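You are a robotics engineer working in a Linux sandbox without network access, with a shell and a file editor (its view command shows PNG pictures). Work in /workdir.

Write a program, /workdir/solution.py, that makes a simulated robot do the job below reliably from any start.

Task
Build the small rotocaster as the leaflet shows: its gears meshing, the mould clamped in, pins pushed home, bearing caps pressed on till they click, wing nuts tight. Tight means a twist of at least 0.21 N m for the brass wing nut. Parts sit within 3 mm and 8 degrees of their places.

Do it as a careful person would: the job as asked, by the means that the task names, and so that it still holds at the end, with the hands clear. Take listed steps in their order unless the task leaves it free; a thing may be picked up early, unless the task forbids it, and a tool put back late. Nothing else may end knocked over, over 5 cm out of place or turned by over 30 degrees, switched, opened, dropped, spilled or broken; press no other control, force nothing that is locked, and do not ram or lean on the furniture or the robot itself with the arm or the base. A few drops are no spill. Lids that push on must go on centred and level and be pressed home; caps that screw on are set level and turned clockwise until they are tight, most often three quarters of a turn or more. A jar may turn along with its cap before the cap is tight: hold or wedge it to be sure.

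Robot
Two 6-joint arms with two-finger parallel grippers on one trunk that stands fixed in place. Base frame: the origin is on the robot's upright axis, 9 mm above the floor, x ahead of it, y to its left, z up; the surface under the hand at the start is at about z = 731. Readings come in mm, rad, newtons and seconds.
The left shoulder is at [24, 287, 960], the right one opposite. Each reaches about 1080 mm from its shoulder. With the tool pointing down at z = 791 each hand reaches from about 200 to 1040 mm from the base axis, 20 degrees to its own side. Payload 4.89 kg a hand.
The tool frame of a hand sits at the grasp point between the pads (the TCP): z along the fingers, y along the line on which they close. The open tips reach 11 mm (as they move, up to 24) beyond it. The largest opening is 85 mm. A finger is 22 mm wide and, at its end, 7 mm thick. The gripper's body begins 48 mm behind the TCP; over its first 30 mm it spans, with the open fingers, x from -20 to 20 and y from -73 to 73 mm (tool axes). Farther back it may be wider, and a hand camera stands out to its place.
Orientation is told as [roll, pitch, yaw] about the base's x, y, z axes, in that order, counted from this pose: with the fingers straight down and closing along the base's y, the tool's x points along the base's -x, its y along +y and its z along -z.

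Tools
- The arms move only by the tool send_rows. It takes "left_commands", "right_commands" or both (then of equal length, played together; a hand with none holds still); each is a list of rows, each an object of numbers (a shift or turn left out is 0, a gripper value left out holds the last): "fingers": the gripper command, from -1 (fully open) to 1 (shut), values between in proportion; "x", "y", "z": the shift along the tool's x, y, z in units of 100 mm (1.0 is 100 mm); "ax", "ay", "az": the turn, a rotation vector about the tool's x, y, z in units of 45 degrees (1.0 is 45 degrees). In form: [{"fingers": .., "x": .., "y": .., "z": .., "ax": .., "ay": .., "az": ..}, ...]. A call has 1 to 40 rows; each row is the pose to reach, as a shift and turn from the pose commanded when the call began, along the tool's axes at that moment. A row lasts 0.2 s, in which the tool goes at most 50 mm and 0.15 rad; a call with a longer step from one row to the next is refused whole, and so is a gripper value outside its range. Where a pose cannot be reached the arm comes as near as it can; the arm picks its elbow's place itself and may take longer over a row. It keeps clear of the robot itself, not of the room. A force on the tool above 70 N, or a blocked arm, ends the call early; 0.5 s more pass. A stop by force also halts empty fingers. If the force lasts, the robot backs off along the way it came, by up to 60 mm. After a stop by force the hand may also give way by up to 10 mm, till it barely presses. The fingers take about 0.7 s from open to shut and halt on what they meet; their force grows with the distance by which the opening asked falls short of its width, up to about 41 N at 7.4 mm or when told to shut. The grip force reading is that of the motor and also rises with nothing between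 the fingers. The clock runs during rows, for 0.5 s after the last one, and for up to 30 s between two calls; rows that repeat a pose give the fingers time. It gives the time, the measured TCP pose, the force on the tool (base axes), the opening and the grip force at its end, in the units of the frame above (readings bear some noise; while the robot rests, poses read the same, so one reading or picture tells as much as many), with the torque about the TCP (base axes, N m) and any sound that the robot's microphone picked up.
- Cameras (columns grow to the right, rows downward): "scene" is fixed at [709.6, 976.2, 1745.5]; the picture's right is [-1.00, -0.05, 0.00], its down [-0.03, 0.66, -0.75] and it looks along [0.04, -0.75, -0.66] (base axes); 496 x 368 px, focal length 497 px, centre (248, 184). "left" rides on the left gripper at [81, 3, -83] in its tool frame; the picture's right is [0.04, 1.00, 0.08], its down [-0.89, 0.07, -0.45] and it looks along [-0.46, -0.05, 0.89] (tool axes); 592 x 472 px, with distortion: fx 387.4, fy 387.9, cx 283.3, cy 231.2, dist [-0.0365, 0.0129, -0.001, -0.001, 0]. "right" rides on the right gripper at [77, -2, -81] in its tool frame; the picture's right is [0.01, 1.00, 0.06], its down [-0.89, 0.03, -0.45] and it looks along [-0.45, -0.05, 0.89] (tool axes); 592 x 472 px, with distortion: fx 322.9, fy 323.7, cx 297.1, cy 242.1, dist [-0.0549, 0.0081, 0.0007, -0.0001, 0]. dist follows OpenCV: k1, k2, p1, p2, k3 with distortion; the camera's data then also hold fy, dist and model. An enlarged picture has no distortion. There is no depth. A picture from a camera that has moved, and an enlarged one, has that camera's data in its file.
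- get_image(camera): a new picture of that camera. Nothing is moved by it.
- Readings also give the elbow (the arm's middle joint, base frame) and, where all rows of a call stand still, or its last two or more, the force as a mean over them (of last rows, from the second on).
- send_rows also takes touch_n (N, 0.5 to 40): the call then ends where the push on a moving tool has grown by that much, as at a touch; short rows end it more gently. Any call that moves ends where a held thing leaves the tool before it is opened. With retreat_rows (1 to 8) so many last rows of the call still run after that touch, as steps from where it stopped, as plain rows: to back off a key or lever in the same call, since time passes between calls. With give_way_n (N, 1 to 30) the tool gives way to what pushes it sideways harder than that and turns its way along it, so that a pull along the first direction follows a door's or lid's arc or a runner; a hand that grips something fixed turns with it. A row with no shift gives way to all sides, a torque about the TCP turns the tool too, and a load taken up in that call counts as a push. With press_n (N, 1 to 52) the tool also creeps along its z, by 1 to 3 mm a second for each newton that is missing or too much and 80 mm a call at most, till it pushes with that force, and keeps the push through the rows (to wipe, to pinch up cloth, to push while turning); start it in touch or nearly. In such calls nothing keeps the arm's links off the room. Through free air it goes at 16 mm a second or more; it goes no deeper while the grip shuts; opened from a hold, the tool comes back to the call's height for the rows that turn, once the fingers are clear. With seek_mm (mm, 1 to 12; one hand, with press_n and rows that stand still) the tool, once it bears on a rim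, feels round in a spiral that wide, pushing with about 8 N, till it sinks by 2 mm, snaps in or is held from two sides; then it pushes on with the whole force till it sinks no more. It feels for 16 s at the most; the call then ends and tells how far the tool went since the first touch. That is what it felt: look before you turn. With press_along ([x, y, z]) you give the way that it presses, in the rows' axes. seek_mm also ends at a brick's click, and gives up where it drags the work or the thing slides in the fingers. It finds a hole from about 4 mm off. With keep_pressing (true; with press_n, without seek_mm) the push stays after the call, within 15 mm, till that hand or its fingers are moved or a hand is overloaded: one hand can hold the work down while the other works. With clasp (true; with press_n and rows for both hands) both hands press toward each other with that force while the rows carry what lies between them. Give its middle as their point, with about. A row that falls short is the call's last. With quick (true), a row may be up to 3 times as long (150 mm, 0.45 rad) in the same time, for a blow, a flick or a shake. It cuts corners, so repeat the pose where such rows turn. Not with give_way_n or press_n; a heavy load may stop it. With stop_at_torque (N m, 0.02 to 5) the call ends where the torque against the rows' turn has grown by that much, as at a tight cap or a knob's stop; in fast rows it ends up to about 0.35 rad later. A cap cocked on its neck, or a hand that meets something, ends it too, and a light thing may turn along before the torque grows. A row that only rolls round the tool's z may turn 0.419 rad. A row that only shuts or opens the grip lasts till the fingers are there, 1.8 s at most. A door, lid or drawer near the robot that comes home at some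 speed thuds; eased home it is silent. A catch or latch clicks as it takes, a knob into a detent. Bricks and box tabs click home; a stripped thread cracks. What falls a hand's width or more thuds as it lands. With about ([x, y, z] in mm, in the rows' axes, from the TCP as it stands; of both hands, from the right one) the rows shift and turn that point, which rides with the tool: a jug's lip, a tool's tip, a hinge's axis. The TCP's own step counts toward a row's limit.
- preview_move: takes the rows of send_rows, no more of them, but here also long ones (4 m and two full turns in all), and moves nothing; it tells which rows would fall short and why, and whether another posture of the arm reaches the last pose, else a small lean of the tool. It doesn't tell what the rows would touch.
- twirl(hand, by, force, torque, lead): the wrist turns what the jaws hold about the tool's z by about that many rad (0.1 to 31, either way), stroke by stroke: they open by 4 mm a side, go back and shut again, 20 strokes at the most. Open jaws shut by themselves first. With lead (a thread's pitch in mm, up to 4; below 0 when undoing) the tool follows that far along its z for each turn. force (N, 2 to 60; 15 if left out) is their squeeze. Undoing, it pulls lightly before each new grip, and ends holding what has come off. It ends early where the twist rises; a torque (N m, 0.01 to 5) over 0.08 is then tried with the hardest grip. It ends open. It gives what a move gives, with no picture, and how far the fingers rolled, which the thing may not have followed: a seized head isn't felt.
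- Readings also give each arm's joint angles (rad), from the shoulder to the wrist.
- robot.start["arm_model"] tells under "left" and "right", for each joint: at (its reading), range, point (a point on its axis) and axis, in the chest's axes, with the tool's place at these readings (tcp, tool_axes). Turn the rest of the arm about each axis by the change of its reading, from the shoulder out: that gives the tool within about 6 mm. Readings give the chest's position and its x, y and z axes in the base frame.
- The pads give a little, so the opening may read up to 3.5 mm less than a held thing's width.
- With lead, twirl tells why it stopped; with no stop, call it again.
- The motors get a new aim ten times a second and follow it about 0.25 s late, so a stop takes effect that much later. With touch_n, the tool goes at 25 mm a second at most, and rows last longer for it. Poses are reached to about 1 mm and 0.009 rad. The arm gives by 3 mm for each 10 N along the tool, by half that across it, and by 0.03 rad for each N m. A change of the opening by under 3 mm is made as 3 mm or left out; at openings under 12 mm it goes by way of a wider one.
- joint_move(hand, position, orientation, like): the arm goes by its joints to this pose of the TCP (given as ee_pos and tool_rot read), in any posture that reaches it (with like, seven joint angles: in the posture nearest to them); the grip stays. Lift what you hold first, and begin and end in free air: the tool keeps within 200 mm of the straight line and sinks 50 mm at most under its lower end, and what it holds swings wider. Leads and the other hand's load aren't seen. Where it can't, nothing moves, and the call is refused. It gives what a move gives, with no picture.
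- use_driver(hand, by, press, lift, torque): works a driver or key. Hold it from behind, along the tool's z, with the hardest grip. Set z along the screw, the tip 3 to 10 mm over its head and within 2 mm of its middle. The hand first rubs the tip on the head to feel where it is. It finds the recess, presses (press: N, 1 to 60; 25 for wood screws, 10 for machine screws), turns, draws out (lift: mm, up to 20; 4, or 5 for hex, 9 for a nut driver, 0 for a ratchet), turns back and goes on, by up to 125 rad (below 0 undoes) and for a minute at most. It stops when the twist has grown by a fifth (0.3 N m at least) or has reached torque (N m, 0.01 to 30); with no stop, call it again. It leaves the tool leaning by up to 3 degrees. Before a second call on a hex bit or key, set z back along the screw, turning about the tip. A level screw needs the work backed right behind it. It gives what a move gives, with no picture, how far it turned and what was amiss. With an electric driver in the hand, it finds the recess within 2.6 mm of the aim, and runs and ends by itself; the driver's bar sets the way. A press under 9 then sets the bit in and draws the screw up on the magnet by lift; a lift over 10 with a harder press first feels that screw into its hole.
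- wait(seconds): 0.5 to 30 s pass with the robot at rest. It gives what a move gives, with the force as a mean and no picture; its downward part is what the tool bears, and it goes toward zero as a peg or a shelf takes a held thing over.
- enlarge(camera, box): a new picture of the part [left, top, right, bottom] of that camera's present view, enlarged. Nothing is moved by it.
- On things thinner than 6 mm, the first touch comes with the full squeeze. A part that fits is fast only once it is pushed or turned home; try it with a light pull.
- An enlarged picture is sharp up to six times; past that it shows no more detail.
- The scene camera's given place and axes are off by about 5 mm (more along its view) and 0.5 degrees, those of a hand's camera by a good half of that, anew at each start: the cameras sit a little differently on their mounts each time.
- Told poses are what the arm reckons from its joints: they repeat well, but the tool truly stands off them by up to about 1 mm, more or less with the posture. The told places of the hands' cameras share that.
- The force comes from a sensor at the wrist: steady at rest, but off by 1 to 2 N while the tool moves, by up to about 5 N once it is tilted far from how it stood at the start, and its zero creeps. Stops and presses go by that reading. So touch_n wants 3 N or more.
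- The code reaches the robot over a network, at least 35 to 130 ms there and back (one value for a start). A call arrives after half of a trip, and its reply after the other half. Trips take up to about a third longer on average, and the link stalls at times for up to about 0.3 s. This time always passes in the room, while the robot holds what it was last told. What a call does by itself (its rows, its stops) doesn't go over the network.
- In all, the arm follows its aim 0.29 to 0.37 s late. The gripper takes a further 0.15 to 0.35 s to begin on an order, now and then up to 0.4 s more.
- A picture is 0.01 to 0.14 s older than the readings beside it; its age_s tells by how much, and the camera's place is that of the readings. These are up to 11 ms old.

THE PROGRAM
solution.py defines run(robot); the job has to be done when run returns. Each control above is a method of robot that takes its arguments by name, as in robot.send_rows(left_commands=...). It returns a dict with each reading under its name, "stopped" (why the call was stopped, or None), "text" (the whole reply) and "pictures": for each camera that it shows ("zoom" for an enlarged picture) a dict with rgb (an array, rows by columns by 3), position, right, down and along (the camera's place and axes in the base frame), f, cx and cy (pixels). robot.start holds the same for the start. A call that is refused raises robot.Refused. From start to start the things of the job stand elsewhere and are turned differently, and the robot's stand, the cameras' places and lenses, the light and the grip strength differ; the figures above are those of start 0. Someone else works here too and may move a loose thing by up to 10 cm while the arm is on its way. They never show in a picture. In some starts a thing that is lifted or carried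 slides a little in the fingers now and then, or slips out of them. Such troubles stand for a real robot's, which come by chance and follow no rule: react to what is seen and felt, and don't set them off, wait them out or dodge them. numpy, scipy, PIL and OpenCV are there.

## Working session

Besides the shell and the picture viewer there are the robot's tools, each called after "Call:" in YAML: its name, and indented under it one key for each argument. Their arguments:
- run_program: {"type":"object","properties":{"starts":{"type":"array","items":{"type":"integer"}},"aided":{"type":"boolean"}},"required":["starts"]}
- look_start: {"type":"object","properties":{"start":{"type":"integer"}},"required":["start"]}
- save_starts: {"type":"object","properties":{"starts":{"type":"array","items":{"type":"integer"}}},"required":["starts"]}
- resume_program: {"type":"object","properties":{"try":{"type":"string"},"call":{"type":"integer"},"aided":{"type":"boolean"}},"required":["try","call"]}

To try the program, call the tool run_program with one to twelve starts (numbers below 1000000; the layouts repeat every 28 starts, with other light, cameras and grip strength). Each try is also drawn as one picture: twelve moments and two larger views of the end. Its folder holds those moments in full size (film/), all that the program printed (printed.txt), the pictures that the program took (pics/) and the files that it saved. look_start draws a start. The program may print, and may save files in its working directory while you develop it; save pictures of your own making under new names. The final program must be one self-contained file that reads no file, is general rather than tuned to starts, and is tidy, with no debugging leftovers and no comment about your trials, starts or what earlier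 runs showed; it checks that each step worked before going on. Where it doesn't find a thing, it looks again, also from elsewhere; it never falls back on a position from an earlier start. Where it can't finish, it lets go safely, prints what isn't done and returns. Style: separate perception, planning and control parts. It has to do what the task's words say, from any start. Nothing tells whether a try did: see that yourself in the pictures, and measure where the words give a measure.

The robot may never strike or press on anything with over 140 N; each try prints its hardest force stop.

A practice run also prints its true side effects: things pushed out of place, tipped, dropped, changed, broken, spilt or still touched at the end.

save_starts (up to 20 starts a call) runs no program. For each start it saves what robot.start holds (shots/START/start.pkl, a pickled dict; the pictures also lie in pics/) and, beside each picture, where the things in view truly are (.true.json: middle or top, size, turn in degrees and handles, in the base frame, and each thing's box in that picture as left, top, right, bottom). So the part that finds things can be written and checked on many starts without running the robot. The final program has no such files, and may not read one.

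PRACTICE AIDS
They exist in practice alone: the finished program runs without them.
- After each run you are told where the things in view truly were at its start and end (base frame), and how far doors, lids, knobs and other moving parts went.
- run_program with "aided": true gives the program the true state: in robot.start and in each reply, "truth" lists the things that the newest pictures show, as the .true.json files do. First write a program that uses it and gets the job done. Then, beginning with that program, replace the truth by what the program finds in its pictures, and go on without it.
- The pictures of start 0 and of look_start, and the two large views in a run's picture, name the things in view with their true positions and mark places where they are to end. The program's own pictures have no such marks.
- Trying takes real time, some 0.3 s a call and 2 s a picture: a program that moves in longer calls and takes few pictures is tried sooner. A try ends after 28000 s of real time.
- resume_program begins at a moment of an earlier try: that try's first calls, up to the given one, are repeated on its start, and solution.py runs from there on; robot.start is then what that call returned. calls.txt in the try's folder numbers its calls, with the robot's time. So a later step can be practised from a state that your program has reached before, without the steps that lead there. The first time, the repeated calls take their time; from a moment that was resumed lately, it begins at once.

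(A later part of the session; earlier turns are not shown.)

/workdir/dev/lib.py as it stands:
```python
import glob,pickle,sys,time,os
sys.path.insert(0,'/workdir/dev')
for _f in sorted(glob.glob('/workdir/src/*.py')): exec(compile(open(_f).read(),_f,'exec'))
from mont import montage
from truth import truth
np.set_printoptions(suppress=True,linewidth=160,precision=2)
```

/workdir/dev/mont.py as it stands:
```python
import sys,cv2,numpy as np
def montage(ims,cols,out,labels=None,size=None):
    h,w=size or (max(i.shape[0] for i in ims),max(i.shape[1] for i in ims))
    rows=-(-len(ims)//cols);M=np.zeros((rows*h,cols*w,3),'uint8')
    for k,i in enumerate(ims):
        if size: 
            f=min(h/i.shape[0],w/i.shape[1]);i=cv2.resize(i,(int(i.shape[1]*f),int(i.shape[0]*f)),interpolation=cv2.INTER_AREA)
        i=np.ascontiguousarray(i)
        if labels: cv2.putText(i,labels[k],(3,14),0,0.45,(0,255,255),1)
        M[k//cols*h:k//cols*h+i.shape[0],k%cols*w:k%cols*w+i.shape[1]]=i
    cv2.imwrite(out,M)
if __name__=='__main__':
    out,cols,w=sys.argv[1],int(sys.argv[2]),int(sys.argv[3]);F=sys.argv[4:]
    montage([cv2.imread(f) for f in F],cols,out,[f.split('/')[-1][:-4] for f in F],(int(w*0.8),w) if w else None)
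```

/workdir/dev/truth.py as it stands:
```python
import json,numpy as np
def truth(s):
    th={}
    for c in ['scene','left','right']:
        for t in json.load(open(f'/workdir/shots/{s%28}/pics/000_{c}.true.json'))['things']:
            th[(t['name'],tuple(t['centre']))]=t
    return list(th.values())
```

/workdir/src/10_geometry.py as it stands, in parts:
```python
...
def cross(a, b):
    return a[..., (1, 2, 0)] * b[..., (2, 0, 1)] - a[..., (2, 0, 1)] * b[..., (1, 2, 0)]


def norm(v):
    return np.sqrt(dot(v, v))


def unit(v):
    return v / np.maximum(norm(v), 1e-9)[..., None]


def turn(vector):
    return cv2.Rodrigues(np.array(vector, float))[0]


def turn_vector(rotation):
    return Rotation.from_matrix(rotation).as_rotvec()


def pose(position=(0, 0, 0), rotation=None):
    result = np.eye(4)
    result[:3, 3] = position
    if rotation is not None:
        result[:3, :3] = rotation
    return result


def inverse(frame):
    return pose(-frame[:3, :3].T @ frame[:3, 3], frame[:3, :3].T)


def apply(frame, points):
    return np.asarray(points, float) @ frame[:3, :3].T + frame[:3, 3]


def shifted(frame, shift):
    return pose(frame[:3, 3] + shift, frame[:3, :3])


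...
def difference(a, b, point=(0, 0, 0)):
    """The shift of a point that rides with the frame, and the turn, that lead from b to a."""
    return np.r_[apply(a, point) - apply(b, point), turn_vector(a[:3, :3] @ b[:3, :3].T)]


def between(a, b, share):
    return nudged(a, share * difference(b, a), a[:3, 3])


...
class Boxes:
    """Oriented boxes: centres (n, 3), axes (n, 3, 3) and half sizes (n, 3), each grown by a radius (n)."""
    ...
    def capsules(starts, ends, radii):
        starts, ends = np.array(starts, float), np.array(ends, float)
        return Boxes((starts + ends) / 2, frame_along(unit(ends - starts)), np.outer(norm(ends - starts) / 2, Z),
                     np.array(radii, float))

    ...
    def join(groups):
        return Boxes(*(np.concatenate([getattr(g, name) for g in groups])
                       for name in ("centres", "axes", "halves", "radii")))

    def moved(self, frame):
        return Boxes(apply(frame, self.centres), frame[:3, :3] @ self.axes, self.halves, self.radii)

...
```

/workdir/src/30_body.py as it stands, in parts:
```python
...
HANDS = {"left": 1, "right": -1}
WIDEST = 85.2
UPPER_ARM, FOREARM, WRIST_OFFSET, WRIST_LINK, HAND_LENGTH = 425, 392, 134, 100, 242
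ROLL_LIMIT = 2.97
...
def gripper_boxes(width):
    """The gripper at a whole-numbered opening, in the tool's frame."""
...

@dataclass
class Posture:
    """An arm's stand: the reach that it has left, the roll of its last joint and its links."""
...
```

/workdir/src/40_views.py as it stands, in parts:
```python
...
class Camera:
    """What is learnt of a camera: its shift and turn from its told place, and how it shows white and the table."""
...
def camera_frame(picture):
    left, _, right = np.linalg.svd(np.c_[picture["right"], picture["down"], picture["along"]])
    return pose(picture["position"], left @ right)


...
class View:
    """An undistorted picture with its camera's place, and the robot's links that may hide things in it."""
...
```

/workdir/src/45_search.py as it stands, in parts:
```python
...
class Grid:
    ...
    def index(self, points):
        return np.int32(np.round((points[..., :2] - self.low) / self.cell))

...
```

View /workdir/tmp/a.png

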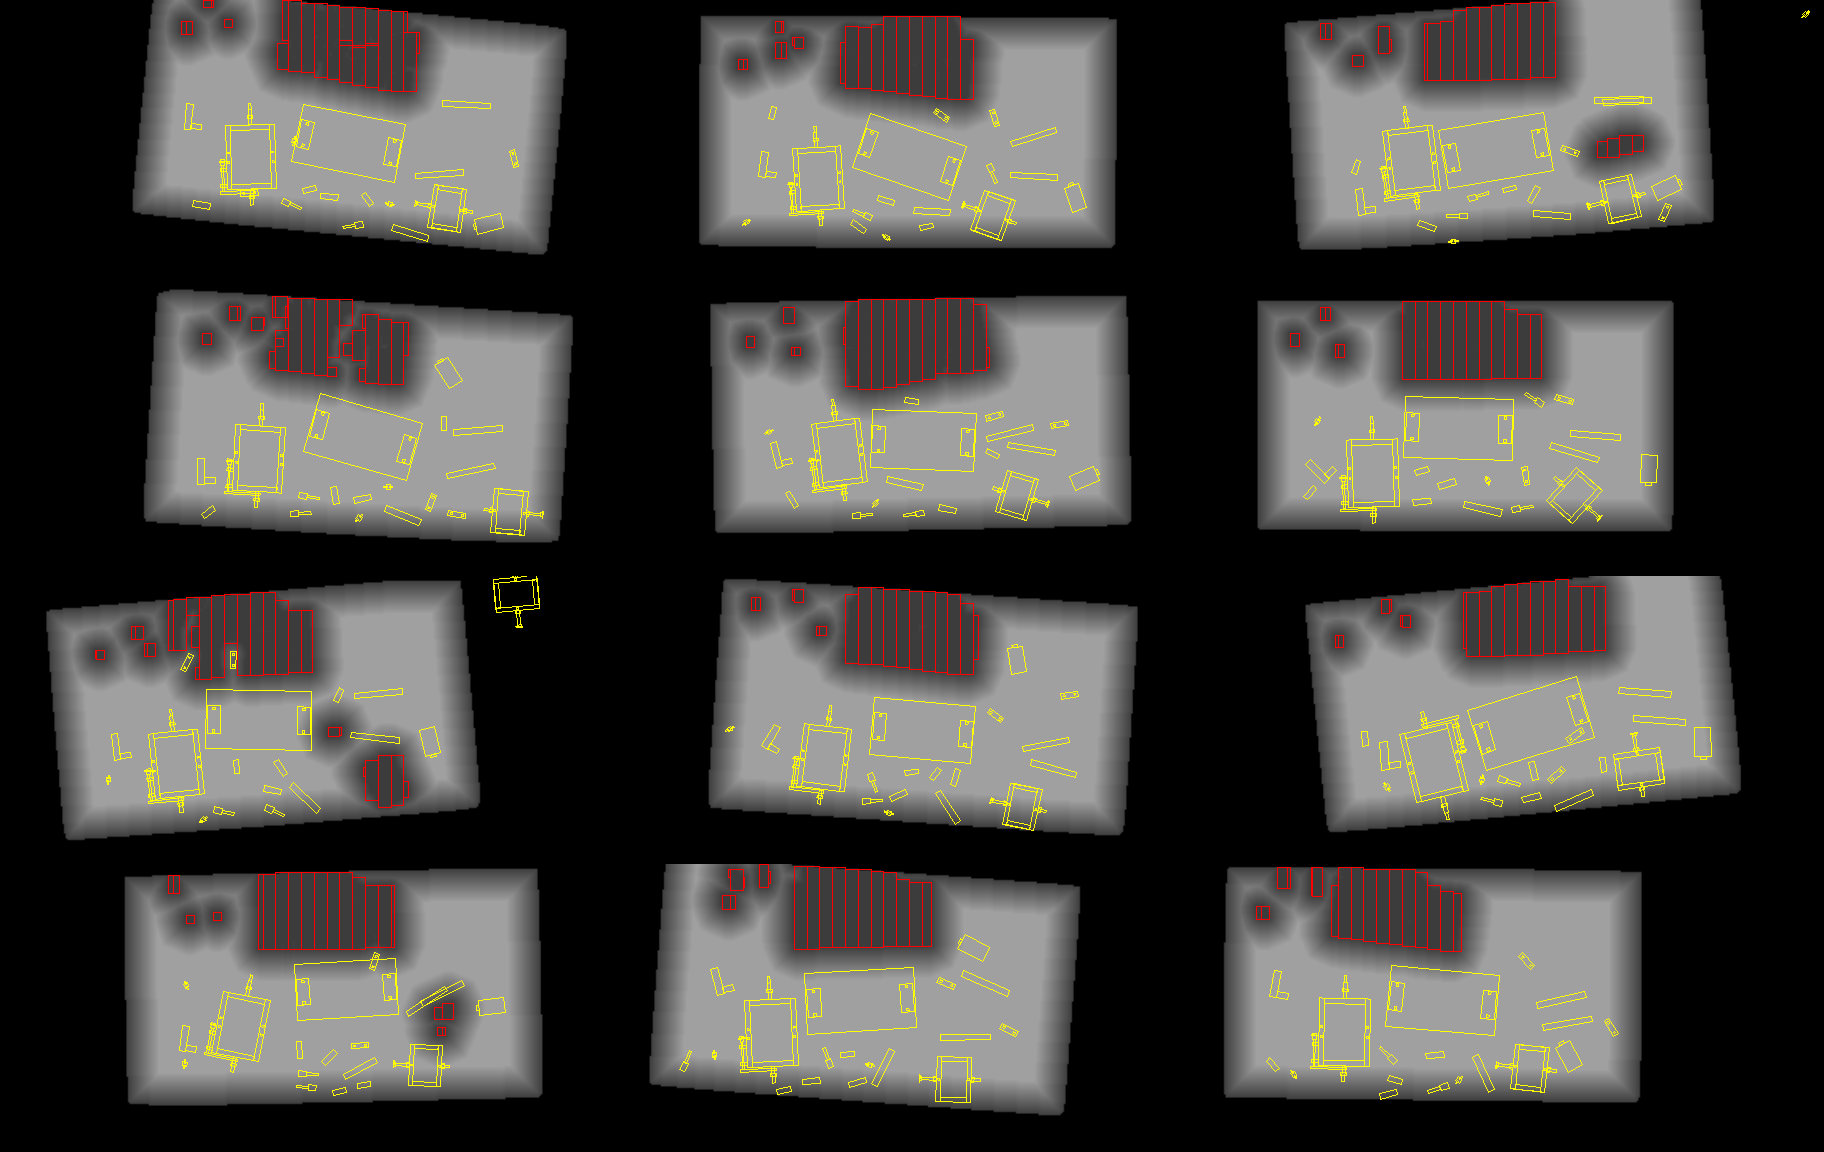

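```bash
cd /workdir/dev && python - <<'EOF'
s=open('../src/30_body.py').read()
s=s[:s.index('@dataclass\nclass Posture')]+'''def tool_down(position, roll=0.0, pitch=0.0, yaw=0.0):
    """The tool's pose for angles as the robot tells them."""
    return pose(position, turn(yaw * Z) @ turn(pitch * Y) @ turn(roll * X) @ np.diag([-1.0, 1, -1]))


class ArmModel:
    """The kinematics of one arm, with its elbow up. Its methods but links take one pose or an array of them."""

    def __init__(self, hand, start):
        self.side = HANDS[hand]
        self.root = np.add(start["chest position"], start["arm_model"][hand]["point"][0])

    def _wrist(self, position, pointing):
        """The wrist, the arm's heading, its sideways direction and the fifth axis, shortened near the singularity."""
        wrist = position - HAND_LENGTH * pointing - self.root
        swing = np.arcsin(WRIST_OFFSET / np.maximum(norm(wrist[..., :2]), WRIST_OFFSET))
        angle = (np.arctan2(wrist[..., 1], wrist[..., 0]) + self.side * swing)[..., None]
        ahead, aside = np.cos(angle) * X + np.sin(angle) * Y, np.cos(angle) * Y - np.sin(angle) * X
        return wrist, ahead, aside, cross(pointing, aside)

    def tool(self, position, pointing, roll):
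        """The tool's pose that points a given way with a given roll of the last joint."""
        back = -unit(self._wrist(position, pointing)[3])
        return pose(position, np.stack([back, cross(pointing, back), pointing], 1) @ turn(roll * Z))

    def roll(self, tool):
        fifth = self._wrist(tool[..., :3, 3], tool[..., :3, 2])[3]
        return np.arctan2(dot(tool[..., :3, 1], fifth), -dot(tool[..., :3, 0], fifth))

    def slack(self, tool):
        """How much farther the arm could stretch; below zero where it can't take the pose."""
        pointing = tool[..., :3, 2]
        wrist, ahead, _, fifth = self._wrist(tool[..., :3, 3], pointing)
        bend = wrist - WRIST_LINK * unit(fifth)
        span = np.hypot(dot(bend, ahead), bend[..., 2])
        sound = ((norm(fifth) > 0.45) & (dot(unit(fifth), Z) > -0.8) & (pointing[..., 2] < 0.02) & (span > 260)
                 & (dot(bend, ahead) > 130) & (np.abs(self.roll(tool)) < ROLL_LIMIT))
        return np.where(sound, UPPER_ARM + FOREARM - 6 - span, -np.inf)

    def links(self, tool):
        pointing = tool[:3, 2]
        wrist, ahead, aside, fifth = self._wrist(tool[:3, 3], pointing)
        inward = -self.side * aside
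        bend = wrist - WRIST_LINK * unit(fifth) - WRIST_OFFSET * inward
        rise = np.arctan2(bend[2], bend @ ahead) + np.arccos(
            min(1, (UPPER_ARM ** 2 + bend @ bend - FOREARM ** 2) / (2 * UPPER_ARM * norm(bend))))
        elbow = UPPER_ARM * (np.cos(rise) * ahead + np.sin(rise) * Z)
        ends = self.root + np.array([
            (138 * inward, elbow + 138 * inward), (elbow + 160 * inward, elbow), (elbow, bend),
            (bend - 20 * inward, bend + WRIST_OFFSET * inward), (wrist - 125 * unit(fifth), wrist),
            (wrist - 25 * pointing, wrist + 80 * pointing)])
        return Boxes.capsules(ends[:, 0], ends[:, 1], (62, 62, 48, 44, 44, 44))
'''
open('../src/30_body.py','w').write(s)
EOF
cat > ../src/60_control.py <<'EOF'
# ======================================================================================================================
# Control: the arms
# ======================================================================================================================

ROW_SHIFT, ROW_TURN, MOST_ROWS = 45.0, 0.135, 40


class Setback(Exception):
    """A step didn't work as planned."""


def steps_between(start, goal, shift=ROW_SHIFT, angle=ROW_TURN):
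    """Poses, one to a row, on the straight way from the start to the goal."""
    way = difference(goal, start)
    count = int(max(norm(way[:3]) / shift, norm(way[3:]) / angle)) + 1
    return [between(start, goal, (k + 1) / count) for k in range(count)]


class Arm:
    """One arm with its gripper and its camera. The aim is its commanded pose, the tool its measured one."""

    def __init__(self, rig, hand):
        self.rig, self.hand = rig, hand
        self.model = ArmModel(hand, rig.robot.start)
        self.held, self.hold = None, None
        self.read(rig.robot.start)
        self.aim = self.tool
        self.camera = Camera()
        self.lens = View(rig.robot.start["pictures"][hand], self.camera, None)
        self.mount = inverse(self.tool) @ self.lens.told

    def read(self, reply):
        self.tool = tool_down(reply[f"{self.hand}_ee_pos"], *reply[f"{self.hand}_tool_rot"])
        self.width = reply[f"{self.hand}_width"]
        self.force = np.array(reply.get(f"{self.hand}_mean force", reply[f"{self.hand}_wrist_force"]))
        self.torque = np.array(reply[f"{self.hand}_wrist_torque"])
        self.carry_along()

    def carry_along(self):
        if self.held:
            self.held.pose = self.tool @ self.hold

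    def take(self, part):
        """Notes that the part, as it now stands, rides with the tool."""
        self.held, self.hold = part, inverse(self.tool) @ part.pose

    @property
    def other(self):
        return next(arm for arm in self.rig.arms if arm is not self)

    @property
    def eye(self):
        return (self.tool @ self.mount)[:3, 3]

    def body(self, tool=None, width=None):
        tool, width = self.tool if tool is None else tool, self.width if width is None else width
        return Boxes.join([gripper_boxes(round(width)).moved(tool), self.model.links(tool)])

    def rows(self, poses, opening=None):
        rows = []
        for frame in poses:
            step = inverse(self.aim) @ frame
            values = np.r_[step[:3, 3] / 100, turn_vector(step[:3, :3]) / (45 * DEG)]
            rows.append(dict(zip(("x", "y", "z", "ax", "ay", "az"), values.tolist())))
            if opening is not None:
                rows[-1]["fingers"] = float(np.clip(1 - 2 * opening / WIDEST, -1, 1))
        return rows

    def follow(self, poses, opening=None, rest=0, **options):
        """Goes through the poses, one to a row, and rests for some rows. Tells why it was stopped, if it was."""
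        return self.rig.follow({self: poses + poses[-1:] * rest}, opening, **options)

    def move(self, goal, speed=ROW_SHIFT, **options):
        """Takes the aim straight to the goal, at so many mm a row."""
        return self.follow(steps_between(self.aim, goal, speed, min(ROW_TURN, speed / 150)), **options)

    def steer(self, goal, speed=15, rest=2, **options):
        """Takes the measured tool, which must be at rest, straight to the goal."""
        self.aim = self.tool
        return self.move(goal, speed, rest=rest, **options)

    def shift(self, way, speed=15, **options):
        return self.move(shifted(self.aim, way), speed, **options)

    def rest(self, rows=2):
        return self.follow([self.aim] * rows)

    def set_fingers(self, opening):
        return self.follow([self.aim] * 2, opening)

    def look(self, points=None, margin=12.0):
        """A view of all that the camera sees, or one enlarged about the given points."""
        low, high = np.zeros(2), self.lens.size
        if points is not None:
            local = apply(inverse(self.tool @ self.mount @ self.camera.frame), points)
            scale = self.lens.focal / np.maximum(local[:, 2:], 20)
            low, high = (np.clip(pick((local[:, :2] + way * margin) * scale, 0) + self.lens.middle, 0, self.lens.size)
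                         for pick, way in ((np.min, -1), (np.max, 1)))
            half = self.lens.size * max(*((high - low) / self.lens.size), 1 / 6) / 2
            middle = np.clip((low + high) / 2, half, self.lens.size - half)
            low, high = middle - half, middle + half
        reply = self.rig.robot.enlarge(camera=self.hand, box=[round(float(v)) for v in (*low, *high)])
        picture = reply["pictures"]["zoom"]
        self.tool = camera_frame(picture) @ inverse(self.mount)
        self.carry_along()
        return View(picture, self.camera, Boxes.join([arm.body() for arm in self.rig.arms]))


class Rig:
    """The robot with its two arms."""

    def __init__(self, robot):
        self.robot = robot
        self.arms = [Arm(self, hand) for hand in HANDS]
        self.heard = ""

    def call(self, control, **arguments):
        try:
            reply = getattr(self.robot, control)(**arguments)
        except self.robot.Refused as refusal:
            raise Setback(f"the robot refused a move: {refusal}") from refusal
        for arm in self.arms:
            arm.read(reply)
        self.heard = reply["text"]
        return reply["stopped"]

    def follow(self, ways, opening=None, **options):
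        """Plays the arms' lists of poses together."""
        length = max(map(len, ways.values()))
        for first in range(0, length, MOST_ROWS):
            pieces = {arm: (way + way[-1:] * (length - len(way)))[first:first + MOST_ROWS] for arm, way in ways.items()}
            stopped = self.call("send_rows", **options,
                                **{f"{arm.hand}_commands": arm.rows(piece, opening) for arm, piece in pieces.items()})
            for arm, piece in pieces.items():
                arm.aim = arm.tool if stopped else piece[-1]
            if stopped:
                return stopped
        return None
EOF
cat > ../solution.py <<'EOF'
exec(open('/workdir/dev/lib.py').read())
def glide(model,a,b):
    ra,rb=model.roll(a),model.roll(b)
    n=int(max(norm(b[:3,3]-a[:3,3])/45,(abs(rb-ra)+norm(a[:3,2]-b[:3,2])+.3)/.135))+1
    return [model.tool(a[:3,3]*(1-t)+b[:3,3]*t,unit(a[:3,2]*(1-t)+b[:3,2]*t),ra*(1-t)+rb*t) for t in np.arange(1,n+1)/n]
def run(robot):
    rig=Rig(robot);out=[]
    for x,y,z,roll,pitch,yaw in [(735,140,1090,0,10,0),(835,150,1055,0,-3,0),(840,400,1055,0,-3,0),(840,650,1055,0,-3,0),(735,650,1090,0,10,0),(735,390,1090,0,10,0),
            (640,330,980,0,-45,0),(740,330,990,0,0,95),(760,330,990,0,0,160),(740,400,990,-15,0,-90),(760,260,1000,25,15,0)]:
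        G={a:tool_down((x,y*a.model.side,z),roll*DEG*a.model.side,pitch*DEG,yaw*DEG*a.model.side) for a in rig.arms}
        st=rig.follow({a:glide(a.model,a.aim,g)+[g]*3 for a,g in G.items()})
        for a in rig.arms:
            e=difference(a.tool,G[a])
            if st or norm(e[:3])>2 or a.model.slack(G[a])<0: print(a.hand,x,y,st,e,a.model.slack(G[a]))
            v=a.look();v.hand=a.hand;out.append(dict(v.__dict__,camera=None,screens=v.screens.__dict__))
    pickle.dump(out,open('views.pkl','wb'))
EOF
```

```text
(no output)
```

Call:
run_program:
  starts: [0,2,3,6,11,12,14,16,20,22,25,27]
  aided: true

```text
start 0: the program ran to its end; ended at 44 s after 34 calls; force stops 0; side effects: none; picture: runs/010_start0/film.png
truly, at the start (base frame, mm): caster base middle [904.0, -141.0, 758.0], turned -102.0 degrees; caster upright middle [856.0, -664.0, 793.0], turned -59.0 degrees; locking pin middle [710.0, 40.0, 740.0], turned -112.0 degrees; loading rest middle [806.0, -427.0, 784.0], turned 5.0 degrees; caster upright middle [935.0, -368.0, 793.0], turned 138.0 degrees; locking pin middle [637.0, -156.0, 740.0], turned -70.0 degrees; loading rest middle [1027.0, -512.0, 784.0], turned -4.0 degrees; outer frame middle [867.0, 176.0, 748.0], turned 1.0 degrees; inner frame middle [700.0, -432.0, 766.0], turned -9.0 degrees; trial mould middle [648.0, -578.0, 754.0], turned 105.0 degrees; clamp bar middle [619.0, -332.0, 737.0], turned 163.0 degrees; caster crank middle [985.0, 341.0, 742.0], turned -7.0 degrees; long bearing cap middle [706.0, 318.0, 739.0], turned -10.0 degrees; long bearing cap middle [734.0, -79.0, 739.0], turned -6.0 degrees; short bearing cap middle [758.0, -15.0, 739.0], turned 102.0 degrees; short bearing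 cap middle [726.0, -198.0, 739.0], turned -154.0 degrees
truly, at the end (base frame, mm): caster base middle [904.0, -141.0, 758.0], turned -102.0 degrees; caster upright middle [856.0, -664.0, 793.0], turned -59.0 degrees; locking pin middle [710.0, 40.0, 740.0], turned -112.0 degrees; loading rest middle [806.0, -427.0, 784.0], turned 5.0 degrees; caster upright middle [935.0, -368.0, 793.0], turned 138.0 degrees; locking pin middle [637.0, -156.0, 740.0], turned -70.0 degrees; loading rest middle [1027.0, -512.0, 784.0], turned -4.0 degrees; outer frame middle [867.0, 176.0, 748.0], turned 1.0 degrees; inner frame middle [700.0, -432.0, 766.0], turned -9.0 degrees; trial mould middle [648.0, -578.0, 754.0], turned 105.0 degrees; clamp bar middle [619.0, -332.0, 737.0], turned 163.0 degrees; caster crank middle [985.0, 341.0, 742.0], turned -7.0 degrees; long bearing cap middle [706.0, 318.0, 739.0], turned -10.0 degrees; long bearing cap middle [734.0, -79.0, 739.0], turned -6.0 degrees; short bearing cap middle [758.0, -15.0, 739.0], turned 102.0 degrees; short bearing cap middle [726.0, -198.0, 739.0], turned -154.0 degrees

start 2: the program ran to its end; ended at 44 s after 34 calls; force stops 0; side effects: none; picture: runs/010_start2/film.png
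truly, at the start (base frame, mm): caster base middle [883.0, 76.0, 762.0], turned -80.0 degrees; caster upright middle [682.0, -454.0, 797.0], turned -111.0 degrees; locking pin middle [741.0, 130.0, 744.0], turned -73.0 degrees; loading rest middle [877.0, -316.0, 789.0], turned 14.0 degrees; caster upright middle [882.0, -155.0, 797.0], turned 162.0 degrees; locking pin middle [679.0, 197.0, 744.0], turned -90.0 degrees; loading rest middle [1029.0, -312.0, 789.0], turned 2.0 degrees; outer frame middle [859.0, 353.0, 752.0], turned 7.0 degrees; inner frame middle [722.0, -300.0, 770.0], turned 13.0 degrees; trial mould middle [760.0, -461.0, 758.0], turned -66.0 degrees; clamp bar middle [674.0, -99.0, 741.0], turned -5.0 degrees; caster crank middle [725.0, 483.0, 746.0], turned 69.0 degrees; long bearing cap middle [647.0, 291.0, 743.0], turned -20.0 degrees; long bearing cap middle [738.0, -43.0, 743.0], turned -120.0 degrees; short bearing cap middle [763.0, 33.0, 743.0], turned 103.0 degrees; short bearing cap middle [831.0, 512.0, 743.0], turned 162.0 degrees
truly, at the end (base frame, mm): caster base middle [883.0, 76.0, 762.0], turned -80.0 degrees; caster upright middle [682.0, -454.0, 797.0], turned -111.0 degrees; locking pin middle [741.0, 130.0, 744.0], turned -73.0 degrees; loading rest middle [877.0, -316.0, 789.0], turned 14.0 degrees; caster upright middle [882.0, -155.0, 797.0], turned 162.0 degrees; locking pin middle [679.0, 197.0, 744.0], turned -90.0 degrees; loading rest middle [1029.0, -312.0, 789.0], turned 2.0 degrees; outer frame middle [859.0, 353.0, 752.0], turned 7.0 degrees; inner frame middle [722.0, -300.0, 770.0], turned 13.0 degrees; trial mould middle [760.0, -461.0, 758.0], turned -66.0 degrees; clamp bar middle [674.0, -99.0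, 741.0], turned -5.0 degrees; caster crank middle [725.0, 483.0, 746.0], turned 69.0 degrees; long bearing cap middle [647.0, 291.0, 743.0], turned -20.0 degrees; long bearing cap middle [738.0, -43.0, 743.0], turned -120.0 degrees; short bearing cap middle [763.0, 33.0, 743.0], turned 103.0 degrees; short bearing cap middle [831.0, 512.0, 743.0], turned 162.0 degrees

start 3: the program ran to its end; ended at 43 s after 34 calls; force stops 0; side effects: none; picture: runs/010_start3/film.png
truly, at the start (base frame, mm): caster base middle [893.0, -45.0, 775.0], turned -97.0 degrees; caster upright middle [843.0, -525.0, 810.0], turned -171.0 degrees; locking pin middle [673.0, 85.0, 758.0], turned -105.0 degrees; loading rest middle [893.0, -437.0, 802.0], turned 0.0 degrees; caster upright middle [1062.0, -408.0, 810.0], turned 126.0 degrees; locking pin middle [683.0, 2.0, 758.0], turned -104.0 degrees; loading rest middle [945.0, -319.0, 802.0], turned -3.0 degrees; outer frame middle [871.0, 263.0, 766.0], turned -5.0 degrees; inner frame middle [782.0, -334.0, 784.0], turned -11.0 degrees; trial mould middle [735.0, -480.0, 772.0], turned -179.0 degrees; clamp bar middle [691.0, -168.0, 755.0], turned -1.0 degrees; caster crank middle [935.0, 398.0, 760.0], turned 66.0 degrees; long bearing cap middle [739.0, -15.0, 757.0], turned 88.0 degrees; long bearing cap middle [723.0, -72.0, 757.0], turned -70.0 degrees; short bearing cap middle [951.0, 487.0, 757.0], turned -138.0 degrees; short bearing cap middle [758.0, 58.0, 757.0], turned -150.0 degrees
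truly, at the end (base frame, mm): caster base middle [893.0, -45.0, 775.0], turned -97.0 degrees; caster upright middle [843.0, -525.0, 810.0], turned -171.0 degrees; locking pin middle [673.0, 85.0, 758.0], turned -105.0 degrees; loading rest middle [893.0, -437.0, 802.0], turned 0.0 degrees; caster upright middle [1062.0, -408.0, 810.0], turned 126.0 degrees; locking pin middle [683.0, 2.0, 758.0], turned -104.0 degrees; loading rest middle [945.0, -319.0, 802.0], turned -3.0 degrees; outer frame middle [871.0, 263.0, 766.0], turned -5.0 degrees; inner frame middle [782.0, -334.0, 784.0], turned -11.0 degrees; trial mould middle [735.0, -480.0, 772.0], turned -179.0 degrees; clamp bar middle [691.0, -168.0, 755.0], turned -1.0 degrees; caster crank middle [935.0, 398.0, 760.0], turned 66.0 degrees; long bearing cap middle [739.0, -15.0, 757.0], turned 88.0 degrees; long bearing cap middle [723.0, -72.0, 757.0], turned -70.0 degrees; short bearing cap middle [758.0, 58.0, 757.0], turned -150.0 degrees; brass wing nut middle [754.0, 498.0, 757.0], turned -160.0 degrees

start 6: the program ran to its end; ended at 44 s after 34 calls; force stops 0; side effects: none; picture: runs/010_start6/film.png
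truly, at the start (base frame, mm): caster base middle [871.0, 27.0, 764.0], turned -92.0 degrees; caster upright middle [1003.0, -195.0, 801.0], turned -97.0 degrees; locking pin middle [714.0, 478.0, 745.0], turned 83.0 degrees; loading rest middle [860.0, -310.0, 792.0], turned 4.0 degrees; caster upright middle [890.0, -200.0, 801.0], turned 12.0 degrees; locking pin middle [695.0, 161.0, 745.0], turned 95.0 degrees; loading rest middle [1021.0, -357.0, 792.0], turned 18.0 degrees; outer frame middle [742.0, 319.0, 753.0], turned 2.0 degrees; inner frame middle [705.0, -276.0, 773.0], turned -75.0 degrees; trial mould middle [750.0, -425.0, 759.0], turned 122.0 degrees; clamp bar middle [640.0, -118.0, 742.0], turned 51.0 degrees; caster crank middle [914.0, 486.0, 747.0], turned 61.0 degrees; long bearing cap middle [621.0, 40.0, 744.0], turned 38.0 degrees; long bearing cap middle [629.0, 167.0, 744.0], turned -7.0 degrees; short bearing cap middle [694.0, -39.0, 744.0], turned 21.0 degrees; short bearing cap middle [611.0, 451.0, 744.0], turned -81.0 degrees
truly, at the end (base frame, mm): caster base middle [871.0, 27.0, 764.0], turned -92.0 degrees; caster upright middle [1003.0, -195.0, 801.0], turned -97.0 degrees; locking pin middle [714.0, 478.0, 745.0], turned 83.0 degrees; loading rest middle [860.0, -310.0, 792.0], turned 4.0 degrees; caster upright middle [890.0, -200.0, 801.0], turned 12.0 degrees; locking pin middle [695.0, 161.0, 745.0], turned 95.0 degrees; loading rest middle [1021.0, -357.0, 792.0], turned 18.0 degrees; outer frame middle [742.0, 319.0, 753.0], turned 2.0 degrees; inner frame middle [705.0, -276.0, 773.0], turned -75.0 degrees; trial mould middle [750.0, -425.0, 759.0], turned 122.0 degrees; clamp bar middle [640.0, -118.0, 742.0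], turned 51.0 degrees; caster crank middle [914.0, 486.0, 747.0], turned 61.0 degrees; long bearing cap middle [621.0, 40.0, 744.0], turned 38.0 degrees; long bearing cap middle [629.0, 167.0, 744.0], turned -7.0 degrees; short bearing cap middle [694.0, -39.0, 744.0], turned 21.0 degrees; short bearing cap middle [611.0, 451.0, 744.0], turned -81.0 degrees

start 11: the program ran to its end; ended at 44 s after 34 calls; force stops 0; side effects: none; picture: runs/010_start11/film.png
truly, at the start (base frame, mm): caster base middle [899.0, 139.0, 769.0], turned -91.0 degrees; caster upright middle [737.0, -73.0, 804.0], turned -133.0 degrees; locking pin middle [614.0, 88.0, 751.0], turned -113.0 degrees; loading rest middle [850.0, -224.0, 795.0], turned -7.0 degrees; caster upright middle [857.0, -101.0, 804.0], turned 6.0 degrees; locking pin middle [613.0, 248.0, 751.0], turned 77.0 degrees; loading rest middle [987.0, -234.0, 795.0], turned 6.0 degrees; outer frame middle [770.0, 409.0, 759.0], turned 6.0 degrees; inner frame middle [704.0, -250.0, 777.0], turned 28.0 degrees; trial mould middle [835.0, -396.0, 765.0], turned -167.0 degrees; clamp bar middle [655.0, -5.0, 748.0], turned -44.0 degrees; caster crank middle [816.0, 569.0, 753.0], turned 99.0 degrees; long bearing cap middle [680.0, 96.0, 750.0], turned -12.0 degrees; long bearing cap middle [750.0, 70.0, 750.0], turned -57.0 degrees; short bearing cap middle [984.0, -110.0, 750.0], turned -24.0 degrees; short bearing cap middle [754.0, 208.0, 750.0], turned -175.0 degrees
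truly, at the end (base frame, mm): caster base middle [899.0, 139.0, 769.0], turned -91.0 degrees; caster upright middle [737.0, -73.0, 804.0], turned -133.0 degrees; locking pin middle [614.0, 88.0, 751.0], turned -113.0 degrees; loading rest middle [850.0, -224.0, 795.0], turned -7.0 degrees; caster upright middle [857.0, -101.0, 804.0], turned 6.0 degrees; locking pin middle [613.0, 248.0, 751.0], turned 77.0 degrees; loading rest middle [987.0, -234.0, 795.0], turned 6.0 degrees; outer frame middle [770.0, 409.0, 759.0], turned 6.0 degrees; inner frame middle [704.0, -250.0, 777.0], turned 28.0 degrees; trial mould middle [835.0, -396.0, 765.0], turned -167.0 degrees; clamp bar middle [655.0, -5.0, 748.0], turned -44.0 degrees; caster crank middle [816.0, 569.0, 753.0], turned 99.0 degrees; long bearing cap middle [680.0, 96.0, 750.0], turned -12.0 degrees; long bearing cap middle [750.0, 70.0, 750.0], turned -57.0 degrees; short bearing cap middle [984.0, -110.0, 750.0], turned -24.0 degrees; short bearing cap middle [754.0, 208.0, 750.0], turned -175.0 degrees

start 12: the program ran to its end; ended at 43 s after 34 calls; force stops 0; side effects: none; picture: runs/010_start12/film.png
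truly, at the start (base frame, mm): caster base middle [901.0, -45.0, 774.0], turned -102.0 degrees; caster upright middle [915.0, -302.0, 811.0], turned -37.0 degrees; locking pin middle [636.0, -36.0, 756.0], turned -95.0 degrees; loading rest middle [771.0, -399.0, 803.0], turned 12.0 degrees; caster upright middle [1026.0, -399.0, 811.0], turned 73.0 degrees; locking pin middle [755.0, 60.0, 756.0], turned 133.0 degrees; loading rest middle [831.0, -402.0, 803.0], turned -1.0 degrees; outer frame middle [807.0, 261.0, 764.0], turned -3.0 degrees; inner frame middle [653.0, -389.0, 783.0], turned 2.0 degrees; trial mould middle [678.0, -566.0, 770.0], turned 175.0 degrees; clamp bar middle [619.0, -148.0, 753.0], turned -6.0 degrees; caster crank middle [760.0, 426.0, 758.0], turned 23.0 degrees; long bearing cap middle [703.0, -49.0, 755.0], turned 129.0 degrees; long bearing cap middle [687.0, 82.0, 755.0], turned -179.0 degrees; short bearing cap middle [696.0, -109.0, 755.0], turned 68.0 degrees; short bearing cap middle [886.0, 452.0, 755.0], turned -110.0 degrees
truly, at the end (base frame, mm): caster base middle [901.0, -45.0, 774.0], turned -102.0 degrees; caster upright middle [915.0, -302.0, 811.0], turned -37.0 degrees; locking pin middle [636.0, -36.0, 756.0], turned -95.0 degrees; loading rest middle [771.0, -399.0, 803.0], turned 12.0 degrees; caster upright middle [1026.0, -399.0, 811.0], turned 73.0 degrees; locking pin middle [755.0, 60.0, 756.0], turned 133.0 degrees; loading rest middle [831.0, -402.0, 803.0], turned -1.0 degrees; outer frame middle [807.0, 261.0, 764.0], turned -3.0 degrees; inner frame middle [653.0, -389.0, 783.0], turned 2.0 degrees; trial mould middle [678.0, -566.0, 770.0], turned 175.0 degrees; clamp bar middle [619.0,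 -148.0, 753.0], turned -6.0 degrees; caster crank middle [760.0, 426.0, 758.0], turned 23.0 degrees; long bearing cap middle [703.0, -49.0, 755.0], turned 129.0 degrees; long bearing cap middle [687.0, 82.0, 755.0], turned -179.0 degrees; short bearing cap middle [696.0, -109.0, 755.0], turned 68.0 degrees; short bearing cap middle [886.0, 452.0, 755.0], turned -110.0 degrees

start 14: the program ran to its end; ended at 46 s after 34 calls; force stops 0; side effects: none; picture: runs/010_start14/film.png
truly, at the start (base frame, mm): caster base middle [890.0, -37.0, 765.0], turned -73.0 degrees; caster upright middle [729.0, -116.0, 803.0], turned -136.0 degrees; locking pin middle [709.0, 33.0, 746.0], turned -106.0 degrees; loading rest middle [901.0, -437.0, 794.0], turned -4.0 degrees; caster upright middle [922.0, -261.0, 803.0], turned -92.0 degrees; locking pin middle [648.0, 87.0, 746.0], turned -103.0 degrees; loading rest middle [987.0, -392.0, 794.0], turned -5.0 degrees; outer frame middle [762.0, 253.0, 755.0], turned -166.0 degrees; inner frame middle [762.0, -372.0, 774.0], turned -82.0 degrees; trial mould middle [829.0, -573.0, 761.0], turned -179.0 degrees; clamp bar middle [650.0, -170.0, 743.0], turned 24.0 degrees; caster crank middle [791.0, 405.0, 749.0], turned 43.0 degrees; long bearing cap middle [659.0, -38.0, 745.0], turned -164.0 degrees; long bearing cap middle [742.0, -45.0, 745.0], turned 102.0 degrees; short bearing cap middle [843.0, 484.0, 745.0], turned 3.0 degrees; short bearing cap middle [762.0, -262.0, 745.0], turned 5.0 degrees
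truly, at the end (base frame, mm): caster base middle [890.0, -37.0, 765.0], turned -73.0 degrees; caster upright middle [729.0, -116.0, 803.0], turned -136.0 degrees; locking pin middle [709.0, 33.0, 746.0], turned -106.0 degrees; loading rest middle [901.0, -437.0, 794.0], turned -4.0 degrees; caster upright middle [922.0, -261.0, 803.0], turned -92.0 degrees; locking pin middle [648.0, 87.0, 746.0], turned -103.0 degrees; loading rest middle [987.0, -392.0, 794.0], turned -5.0 degrees; outer frame middle [762.0, 253.0, 755.0], turned -166.0 degrees; inner frame middle [762.0, -372.0, 774.0], turned -82.0 degrees; trial mould middle [829.0, -573.0, 761.0], turned -179.0 degrees; clamp bar middle [650.0, -170.0, 743.0], turned 24.0 degrees; caster crank middle [791.0, 405.0, 749.0], turned 43.0 degrees; long bearing cap middle [659.0, -38.0, 745.0], turned -164.0 degrees; long bearing cap middle [742.0, -45.0, 745.0], turned 102.0 degrees; short bearing cap middle [843.0, 484.0, 745.0], turned 3.0 degrees; short bearing cap middle [762.0, -262.0, 745.0], turned 5.0 degrees

start 16: the program ran to its end; ended at 44 s after 34 calls; force stops 0; side effects: none; picture: runs/010_start16/film.png
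truly, at the start (base frame, mm): caster base middle [960.0, -136.0, 773.0], turned 94.0 degrees; caster upright middle [816.0, -429.0, 806.0], turned 166.0 degrees; locking pin middle [695.0, -18.0, 756.0], turned -98.0 degrees; loading rest middle [955.0, -433.0, 798.0], turned 20.0 degrees; caster upright middle [785.0, -179.0, 806.0], turned 3.0 degrees; locking pin middle [655.0, -11.0, 756.0], turned -95.0 degrees; loading rest middle [888.0, -391.0, 798.0], turned -15.0 degrees; outer frame middle [857.0, 207.0, 763.0], turned -11.0 degrees; inner frame middle [723.0, -371.0, 781.0], turned -2.0 degrees; trial mould middle [907.0, -587.0, 769.0], turned 96.0 degrees; clamp bar middle [713.0, -179.0, 753.0], turned 28.0 degrees; caster crank middle [804.0, 360.0, 758.0], turned 68.0 degrees; long bearing cap middle [771.0, 11.0, 755.0], turned 94.0 degrees; long bearing cap middle [747.0, -84.0, 755.0], turned -135.0 degrees; short bearing cap middle [641.0, -114.0, 755.0], turned 104.0 degrees; short bearing cap middle [661.0, -191.0, 755.0], turned -82.0 degrees
truly, at the end (base frame, mm): caster base middle [960.0, -136.0, 773.0], turned 94.0 degrees; caster upright middle [816.0, -429.0, 806.0], turned 166.0 degrees; locking pin middle [695.0, -18.0, 756.0], turned -98.0 degrees; loading rest middle [955.0, -433.0, 798.0], turned 20.0 degrees; caster upright middle [785.0, -179.0, 806.0], turned 3.0 degrees; locking pin middle [655.0, -11.0, 756.0], turned -95.0 degrees; loading rest middle [888.0, -391.0, 798.0], turned -15.0 degrees; outer frame middle [857.0, 207.0, 763.0], turned -11.0 degrees; inner frame middle [723.0, -371.0, 781.0], turned -2.0 degrees; trial mould middle [907.0, -587.0, 769.0], turned 96.0 degrees; clamp bar middle [713.0,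 -179.0, 753.0], turned 28.0 degrees; caster crank middle [804.0, 360.0, 758.0], turned 68.0 degrees; long bearing cap middle [771.0, 11.0, 755.0], turned 94.0 degrees; long bearing cap middle [747.0, -84.0, 755.0], turned -135.0 degrees; short bearing cap middle [641.0, -114.0, 755.0], turned 104.0 degrees; short bearing cap middle [661.0, -191.0, 755.0], turned -82.0 degrees

start 20: the program ran to its end; ended at 44 s after 34 calls; force stops 0; side effects: none; picture: runs/010_start20/film.png
truly, at the start (base frame, mm): caster base middle [943.0, -76.0, 765.0], turned 84.0 degrees; caster upright middle [768.0, -593.0, 803.0], turned -143.0 degrees; locking pin middle [681.0, 87.0, 747.0], turned -116.0 degrees; loading rest middle [901.0, -476.0, 794.0], turned -2.0 degrees; caster upright middle [783.0, -290.0, 803.0], turned -15.0 degrees; locking pin middle [681.0, -43.0, 747.0], turned -48.0 degrees; loading rest middle [957.0, -432.0, 794.0], turned 6.0 degrees; outer frame middle [839.0, 233.0, 755.0], turned 3.0 degrees; inner frame middle [772.0, -441.0, 775.0], turned 106.0 degrees; trial mould middle [1042.0, -391.0, 761.0], turned -30.0 degrees; clamp bar middle [694.0, -159.0, 743.0], turned 3.0 degrees; caster crank middle [810.0, 412.0, 749.0], turned 60.0 degrees; long bearing cap middle [662.0, 462.0, 746.0], turned -25.0 degrees; long bearing cap middle [740.0, -77.0, 746.0], turned -11.0 degrees; short bearing cap middle [643.0, -130.0, 746.0], turned 97.0 degrees; short bearing cap middle [739.0, 360.0, 746.0], turned -3.0 degrees
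truly, at the end (base frame, mm): caster base middle [943.0, -76.0, 765.0], turned 84.0 degrees; caster upright middle [768.0, -593.0, 803.0], turned -143.0 degrees; locking pin middle [681.0, 87.0, 747.0], turned -116.0 degrees; loading rest middle [901.0, -476.0, 794.0], turned -2.0 degrees; caster upright middle [783.0, -290.0, 803.0], turned -15.0 degrees; locking pin middle [681.0, -43.0, 747.0], turned -48.0 degrees; loading rest middle [957.0, -432.0, 794.0], turned 6.0 degrees; outer frame middle [839.0, 233.0, 755.0], turned 3.0 degrees; inner frame middle [772.0, -441.0, 775.0], turned 106.0 degrees; trial mould middle [1042.0, -391.0, 761.0], turned -30.0 degrees; clamp bar middle [694.0, -159.0, 743.0], turned 3.0 degrees; caster crank middle [810.0, 412.0, 749.0], turned 60.0 degrees; long bearing cap middle [662.0, 462.0, 746.0], turned -25.0 degrees; long bearing cap middle [740.0, -77.0, 746.0], turned -11.0 degrees; short bearing cap middle [643.0, -130.0, 746.0], turned 97.0 degrees; short bearing cap middle [739.0, 360.0, 746.0], turned -3.0 degrees

start 22: the program ran to its end; ended at 42 s after 34 calls; force stops 0; side effects: none; picture: runs/010_start22/film.png
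truly, at the start (base frame, mm): caster base middle [836.0, -17.0, 763.0], turned -96.0 degrees; caster upright middle [713.0, -250.0, 797.0], turned 147.0 degrees; locking pin middle [618.0, 80.0, 747.0], turned -78.0 degrees; loading rest middle [826.0, -434.0, 789.0], turned 13.0 degrees; caster upright middle [984.0, -480.0, 797.0], turned -70.0 degrees; locking pin middle [989.0, -130.0, 747.0], turned -79.0 degrees; loading rest middle [966.0, -314.0, 789.0], turned 25.0 degrees; outer frame middle [762.0, 257.0, 754.0], turned 10.0 degrees; inner frame middle [703.0, -411.0, 772.0], turned -5.0 degrees; trial mould middle [778.0, -567.0, 760.0], turned -123.0 degrees; clamp bar middle [635.0, -205.0, 744.0], turned 16.0 degrees; caster crank middle [921.0, 419.0, 748.0], turned 46.0 degrees; long bearing cap middle [739.0, 532.0, 746.0], turned 80.0 degrees; long bearing cap middle [687.0, -119.0, 746.0], turned -95.0 degrees; short bearing cap middle [672.0, -40.0, 746.0], turned -112.0 degrees; short bearing cap middle [620.0, -52.0, 746.0], turned 66.0 degrees
truly, at the end (base frame, mm): caster base middle [836.0, -17.0, 763.0], turned -96.0 degrees; caster upright middle [713.0, -250.0, 797.0], turned 147.0 degrees; locking pin middle [618.0, 80.0, 747.0], turned -78.0 degrees; loading rest middle [826.0, -434.0, 789.0], turned 13.0 degrees; caster upright middle [984.0, -480.0, 797.0], turned -70.0 degrees; locking pin middle [989.0, -130.0, 747.0], turned -79.0 degrees; loading rest middle [966.0, -314.0, 789.0], turned 25.0 degrees; outer frame middle [762.0, 257.0, 754.0], turned 10.0 degrees; inner frame middle [703.0, -411.0, 772.0], turned -5.0 degrees; trial mould middle [778.0, -567.0, 760.0], turned -123.0 degrees; clamp bar middle [635.0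, -205.0, 744.0], turned 16.0 degrees; caster crank middle [921.0, 419.0, 748.0], turned 46.0 degrees; long bearing cap middle [739.0, 532.0, 746.0], turned 80.0 degrees; long bearing cap middle [687.0, -119.0, 746.0], turned -95.0 degrees; short bearing cap middle [672.0, -40.0, 746.0], turned -112.0 degrees; short bearing cap middle [620.0, -52.0, 746.0], turned 66.0 degrees

start 25: the program ran to its end; ended at 46 s after 34 calls; force stops 0; side effects: none; picture: runs/010_start25/film.png
truly, at the start (base frame, mm): caster base middle [850.0, -196.0, 757.0], turned -114.0 degrees; caster upright middle [674.0, -367.0, 790.0], turned -4.0 degrees; locking pin middle [577.0, -253.0, 740.0], turned -133.0 degrees; loading rest middle [728.0, -514.0, 782.0], turned -15.0 degrees; caster upright middle [864.0, -454.0, 790.0], turned 24.0 degrees; locking pin middle [607.0, -143.0, 740.0], turned -84.0 degrees; loading rest middle [926.0, -545.0, 782.0], turned 11.0 degrees; outer frame middle [834.0, 94.0, 747.0], turned -10.0 degrees; inner frame middle [616.0, -519.0, 765.0], turned 3.0 degrees; trial mould middle [622.0, -762.0, 753.0], turned -13.0 degrees; clamp bar middle [636.0, -296.0, 737.0], turned 6.0 degrees; caster crank middle [946.0, 194.0, 742.0], turned 57.0 degrees; long bearing cap middle [790.0, 243.0, 739.0], turned 27.0 degrees; long bearing cap middle [656.0, -46.0, 739.0], turned 150.0 degrees; short bearing cap middle [703.0, 243.0, 739.0], turned -100.0 degrees; short bearing cap middle [700.0, -115.0, 739.0], turned -179.0 degrees
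truly, at the end (base frame, mm): caster base middle [850.0, -196.0, 757.0], turned -114.0 degrees; caster upright middle [674.0, -367.0, 790.0], turned -4.0 degrees; locking pin middle [577.0, -253.0, 740.0], turned -133.0 degrees; loading rest middle [728.0, -514.0, 782.0], turned -15.0 degrees; caster upright middle [864.0, -454.0, 790.0], turned 24.0 degrees; locking pin middle [607.0, -143.0, 740.0], turned -84.0 degrees; loading rest middle [926.0, -545.0, 782.0], turned 11.0 degrees; outer frame middle [834.0, 94.0, 747.0], turned -10.0 degrees; inner frame middle [616.0, -519.0, 765.0], turned 3.0 degrees; trial mould middle [622.0, -762.0, 753.0], turned -13.0 degrees; clamp bar middle [636.0, -296.0, 737.0], turned 6.0 degrees; caster crank middle [946.0, 194.0, 742.0], turned 57.0 degrees; long bearing cap middle [790.0, 243.0, 739.0], turned 27.0 degrees; long bearing cap middle [656.0, -46.0, 739.0], turned 150.0 degrees; short bearing cap middle [703.0, 243.0, 739.0], turned -100.0 degrees; short bearing cap middle [700.0, -115.0, 739.0], turned -179.0 degrees

start 27: the program ran to its end; ended at 44 s after 34 calls; force stops 0; side effects: none; picture: runs/010_start27/film.png
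truly, at the start (base frame, mm): caster base middle [873.0, 93.0, 759.0], turned -80.0 degrees; caster upright middle [987.0, -147.0, 794.0], turned 70.0 degrees; locking pin middle [632.0, 325.0, 741.0], turned 159.0 degrees; loading rest middle [815.0, -285.0, 786.0], turned 6.0 degrees; caster upright middle [1045.0, -229.0, 794.0], turned -31.0 degrees; locking pin middle [675.0, 137.0, 741.0], turned -85.0 degrees; loading rest middle [895.0, -298.0, 786.0], turned -8.0 degrees; outer frame middle [844.0, 390.0, 749.0], turned 12.0 degrees; inner frame middle [695.0, -202.0, 767.0], turned 16.0 degrees; trial mould middle [729.0, -387.0, 755.0], turned 62.0 degrees; clamp bar middle [642.0, -16.0, 738.0], turned -151.0 degrees; caster crank middle [816.0, 541.0, 743.0], turned 35.0 degrees; long bearing cap middle [895.0, -177.0, 740.0], turned 91.0 degrees; long bearing cap middle [721.0, 235.0, 740.0], turned 3.0 degrees; short bearing cap middle [622.0, 235.0, 740.0], turned -82.0 degrees; short bearing cap middle [751.0, -91.0, 740.0], turned -72.0 degrees
truly, at the end (base frame, mm): caster base middle [873.0, 93.0, 759.0], turned -80.0 degrees; caster upright middle [987.0, -147.0, 794.0], turned 70.0 degrees; locking pin middle [632.0, 325.0, 741.0], turned 159.0 degrees; loading rest middle [815.0, -285.0, 786.0], turned 6.0 degrees; caster upright middle [1045.0, -229.0, 794.0], turned -31.0 degrees; locking pin middle [675.0, 137.0, 741.0], turned -85.0 degrees; loading rest middle [895.0, -298.0, 786.0], turned -8.0 degrees; outer frame middle [844.0, 390.0, 749.0], turned 12.0 degrees; inner frame middle [695.0, -202.0, 767.0], turned 16.0 degrees; trial mould middle [729.0, -387.0, 755.0], turned 62.0 degrees; clamp bar middle [642.0, -16.0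, 738.0], turned -151.0 degrees; caster crank middle [816.0, 541.0, 743.0], turned 35.0 degrees; long bearing cap middle [895.0, -177.0, 740.0], turned 91.0 degrees; long bearing cap middle [721.0, 235.0, 740.0], turned 3.0 degrees; short bearing cap middle [622.0, 235.0, 740.0], turned -82.0 degrees; short bearing cap middle [751.0, -91.0, 740.0], turned -72.0 degrees
```

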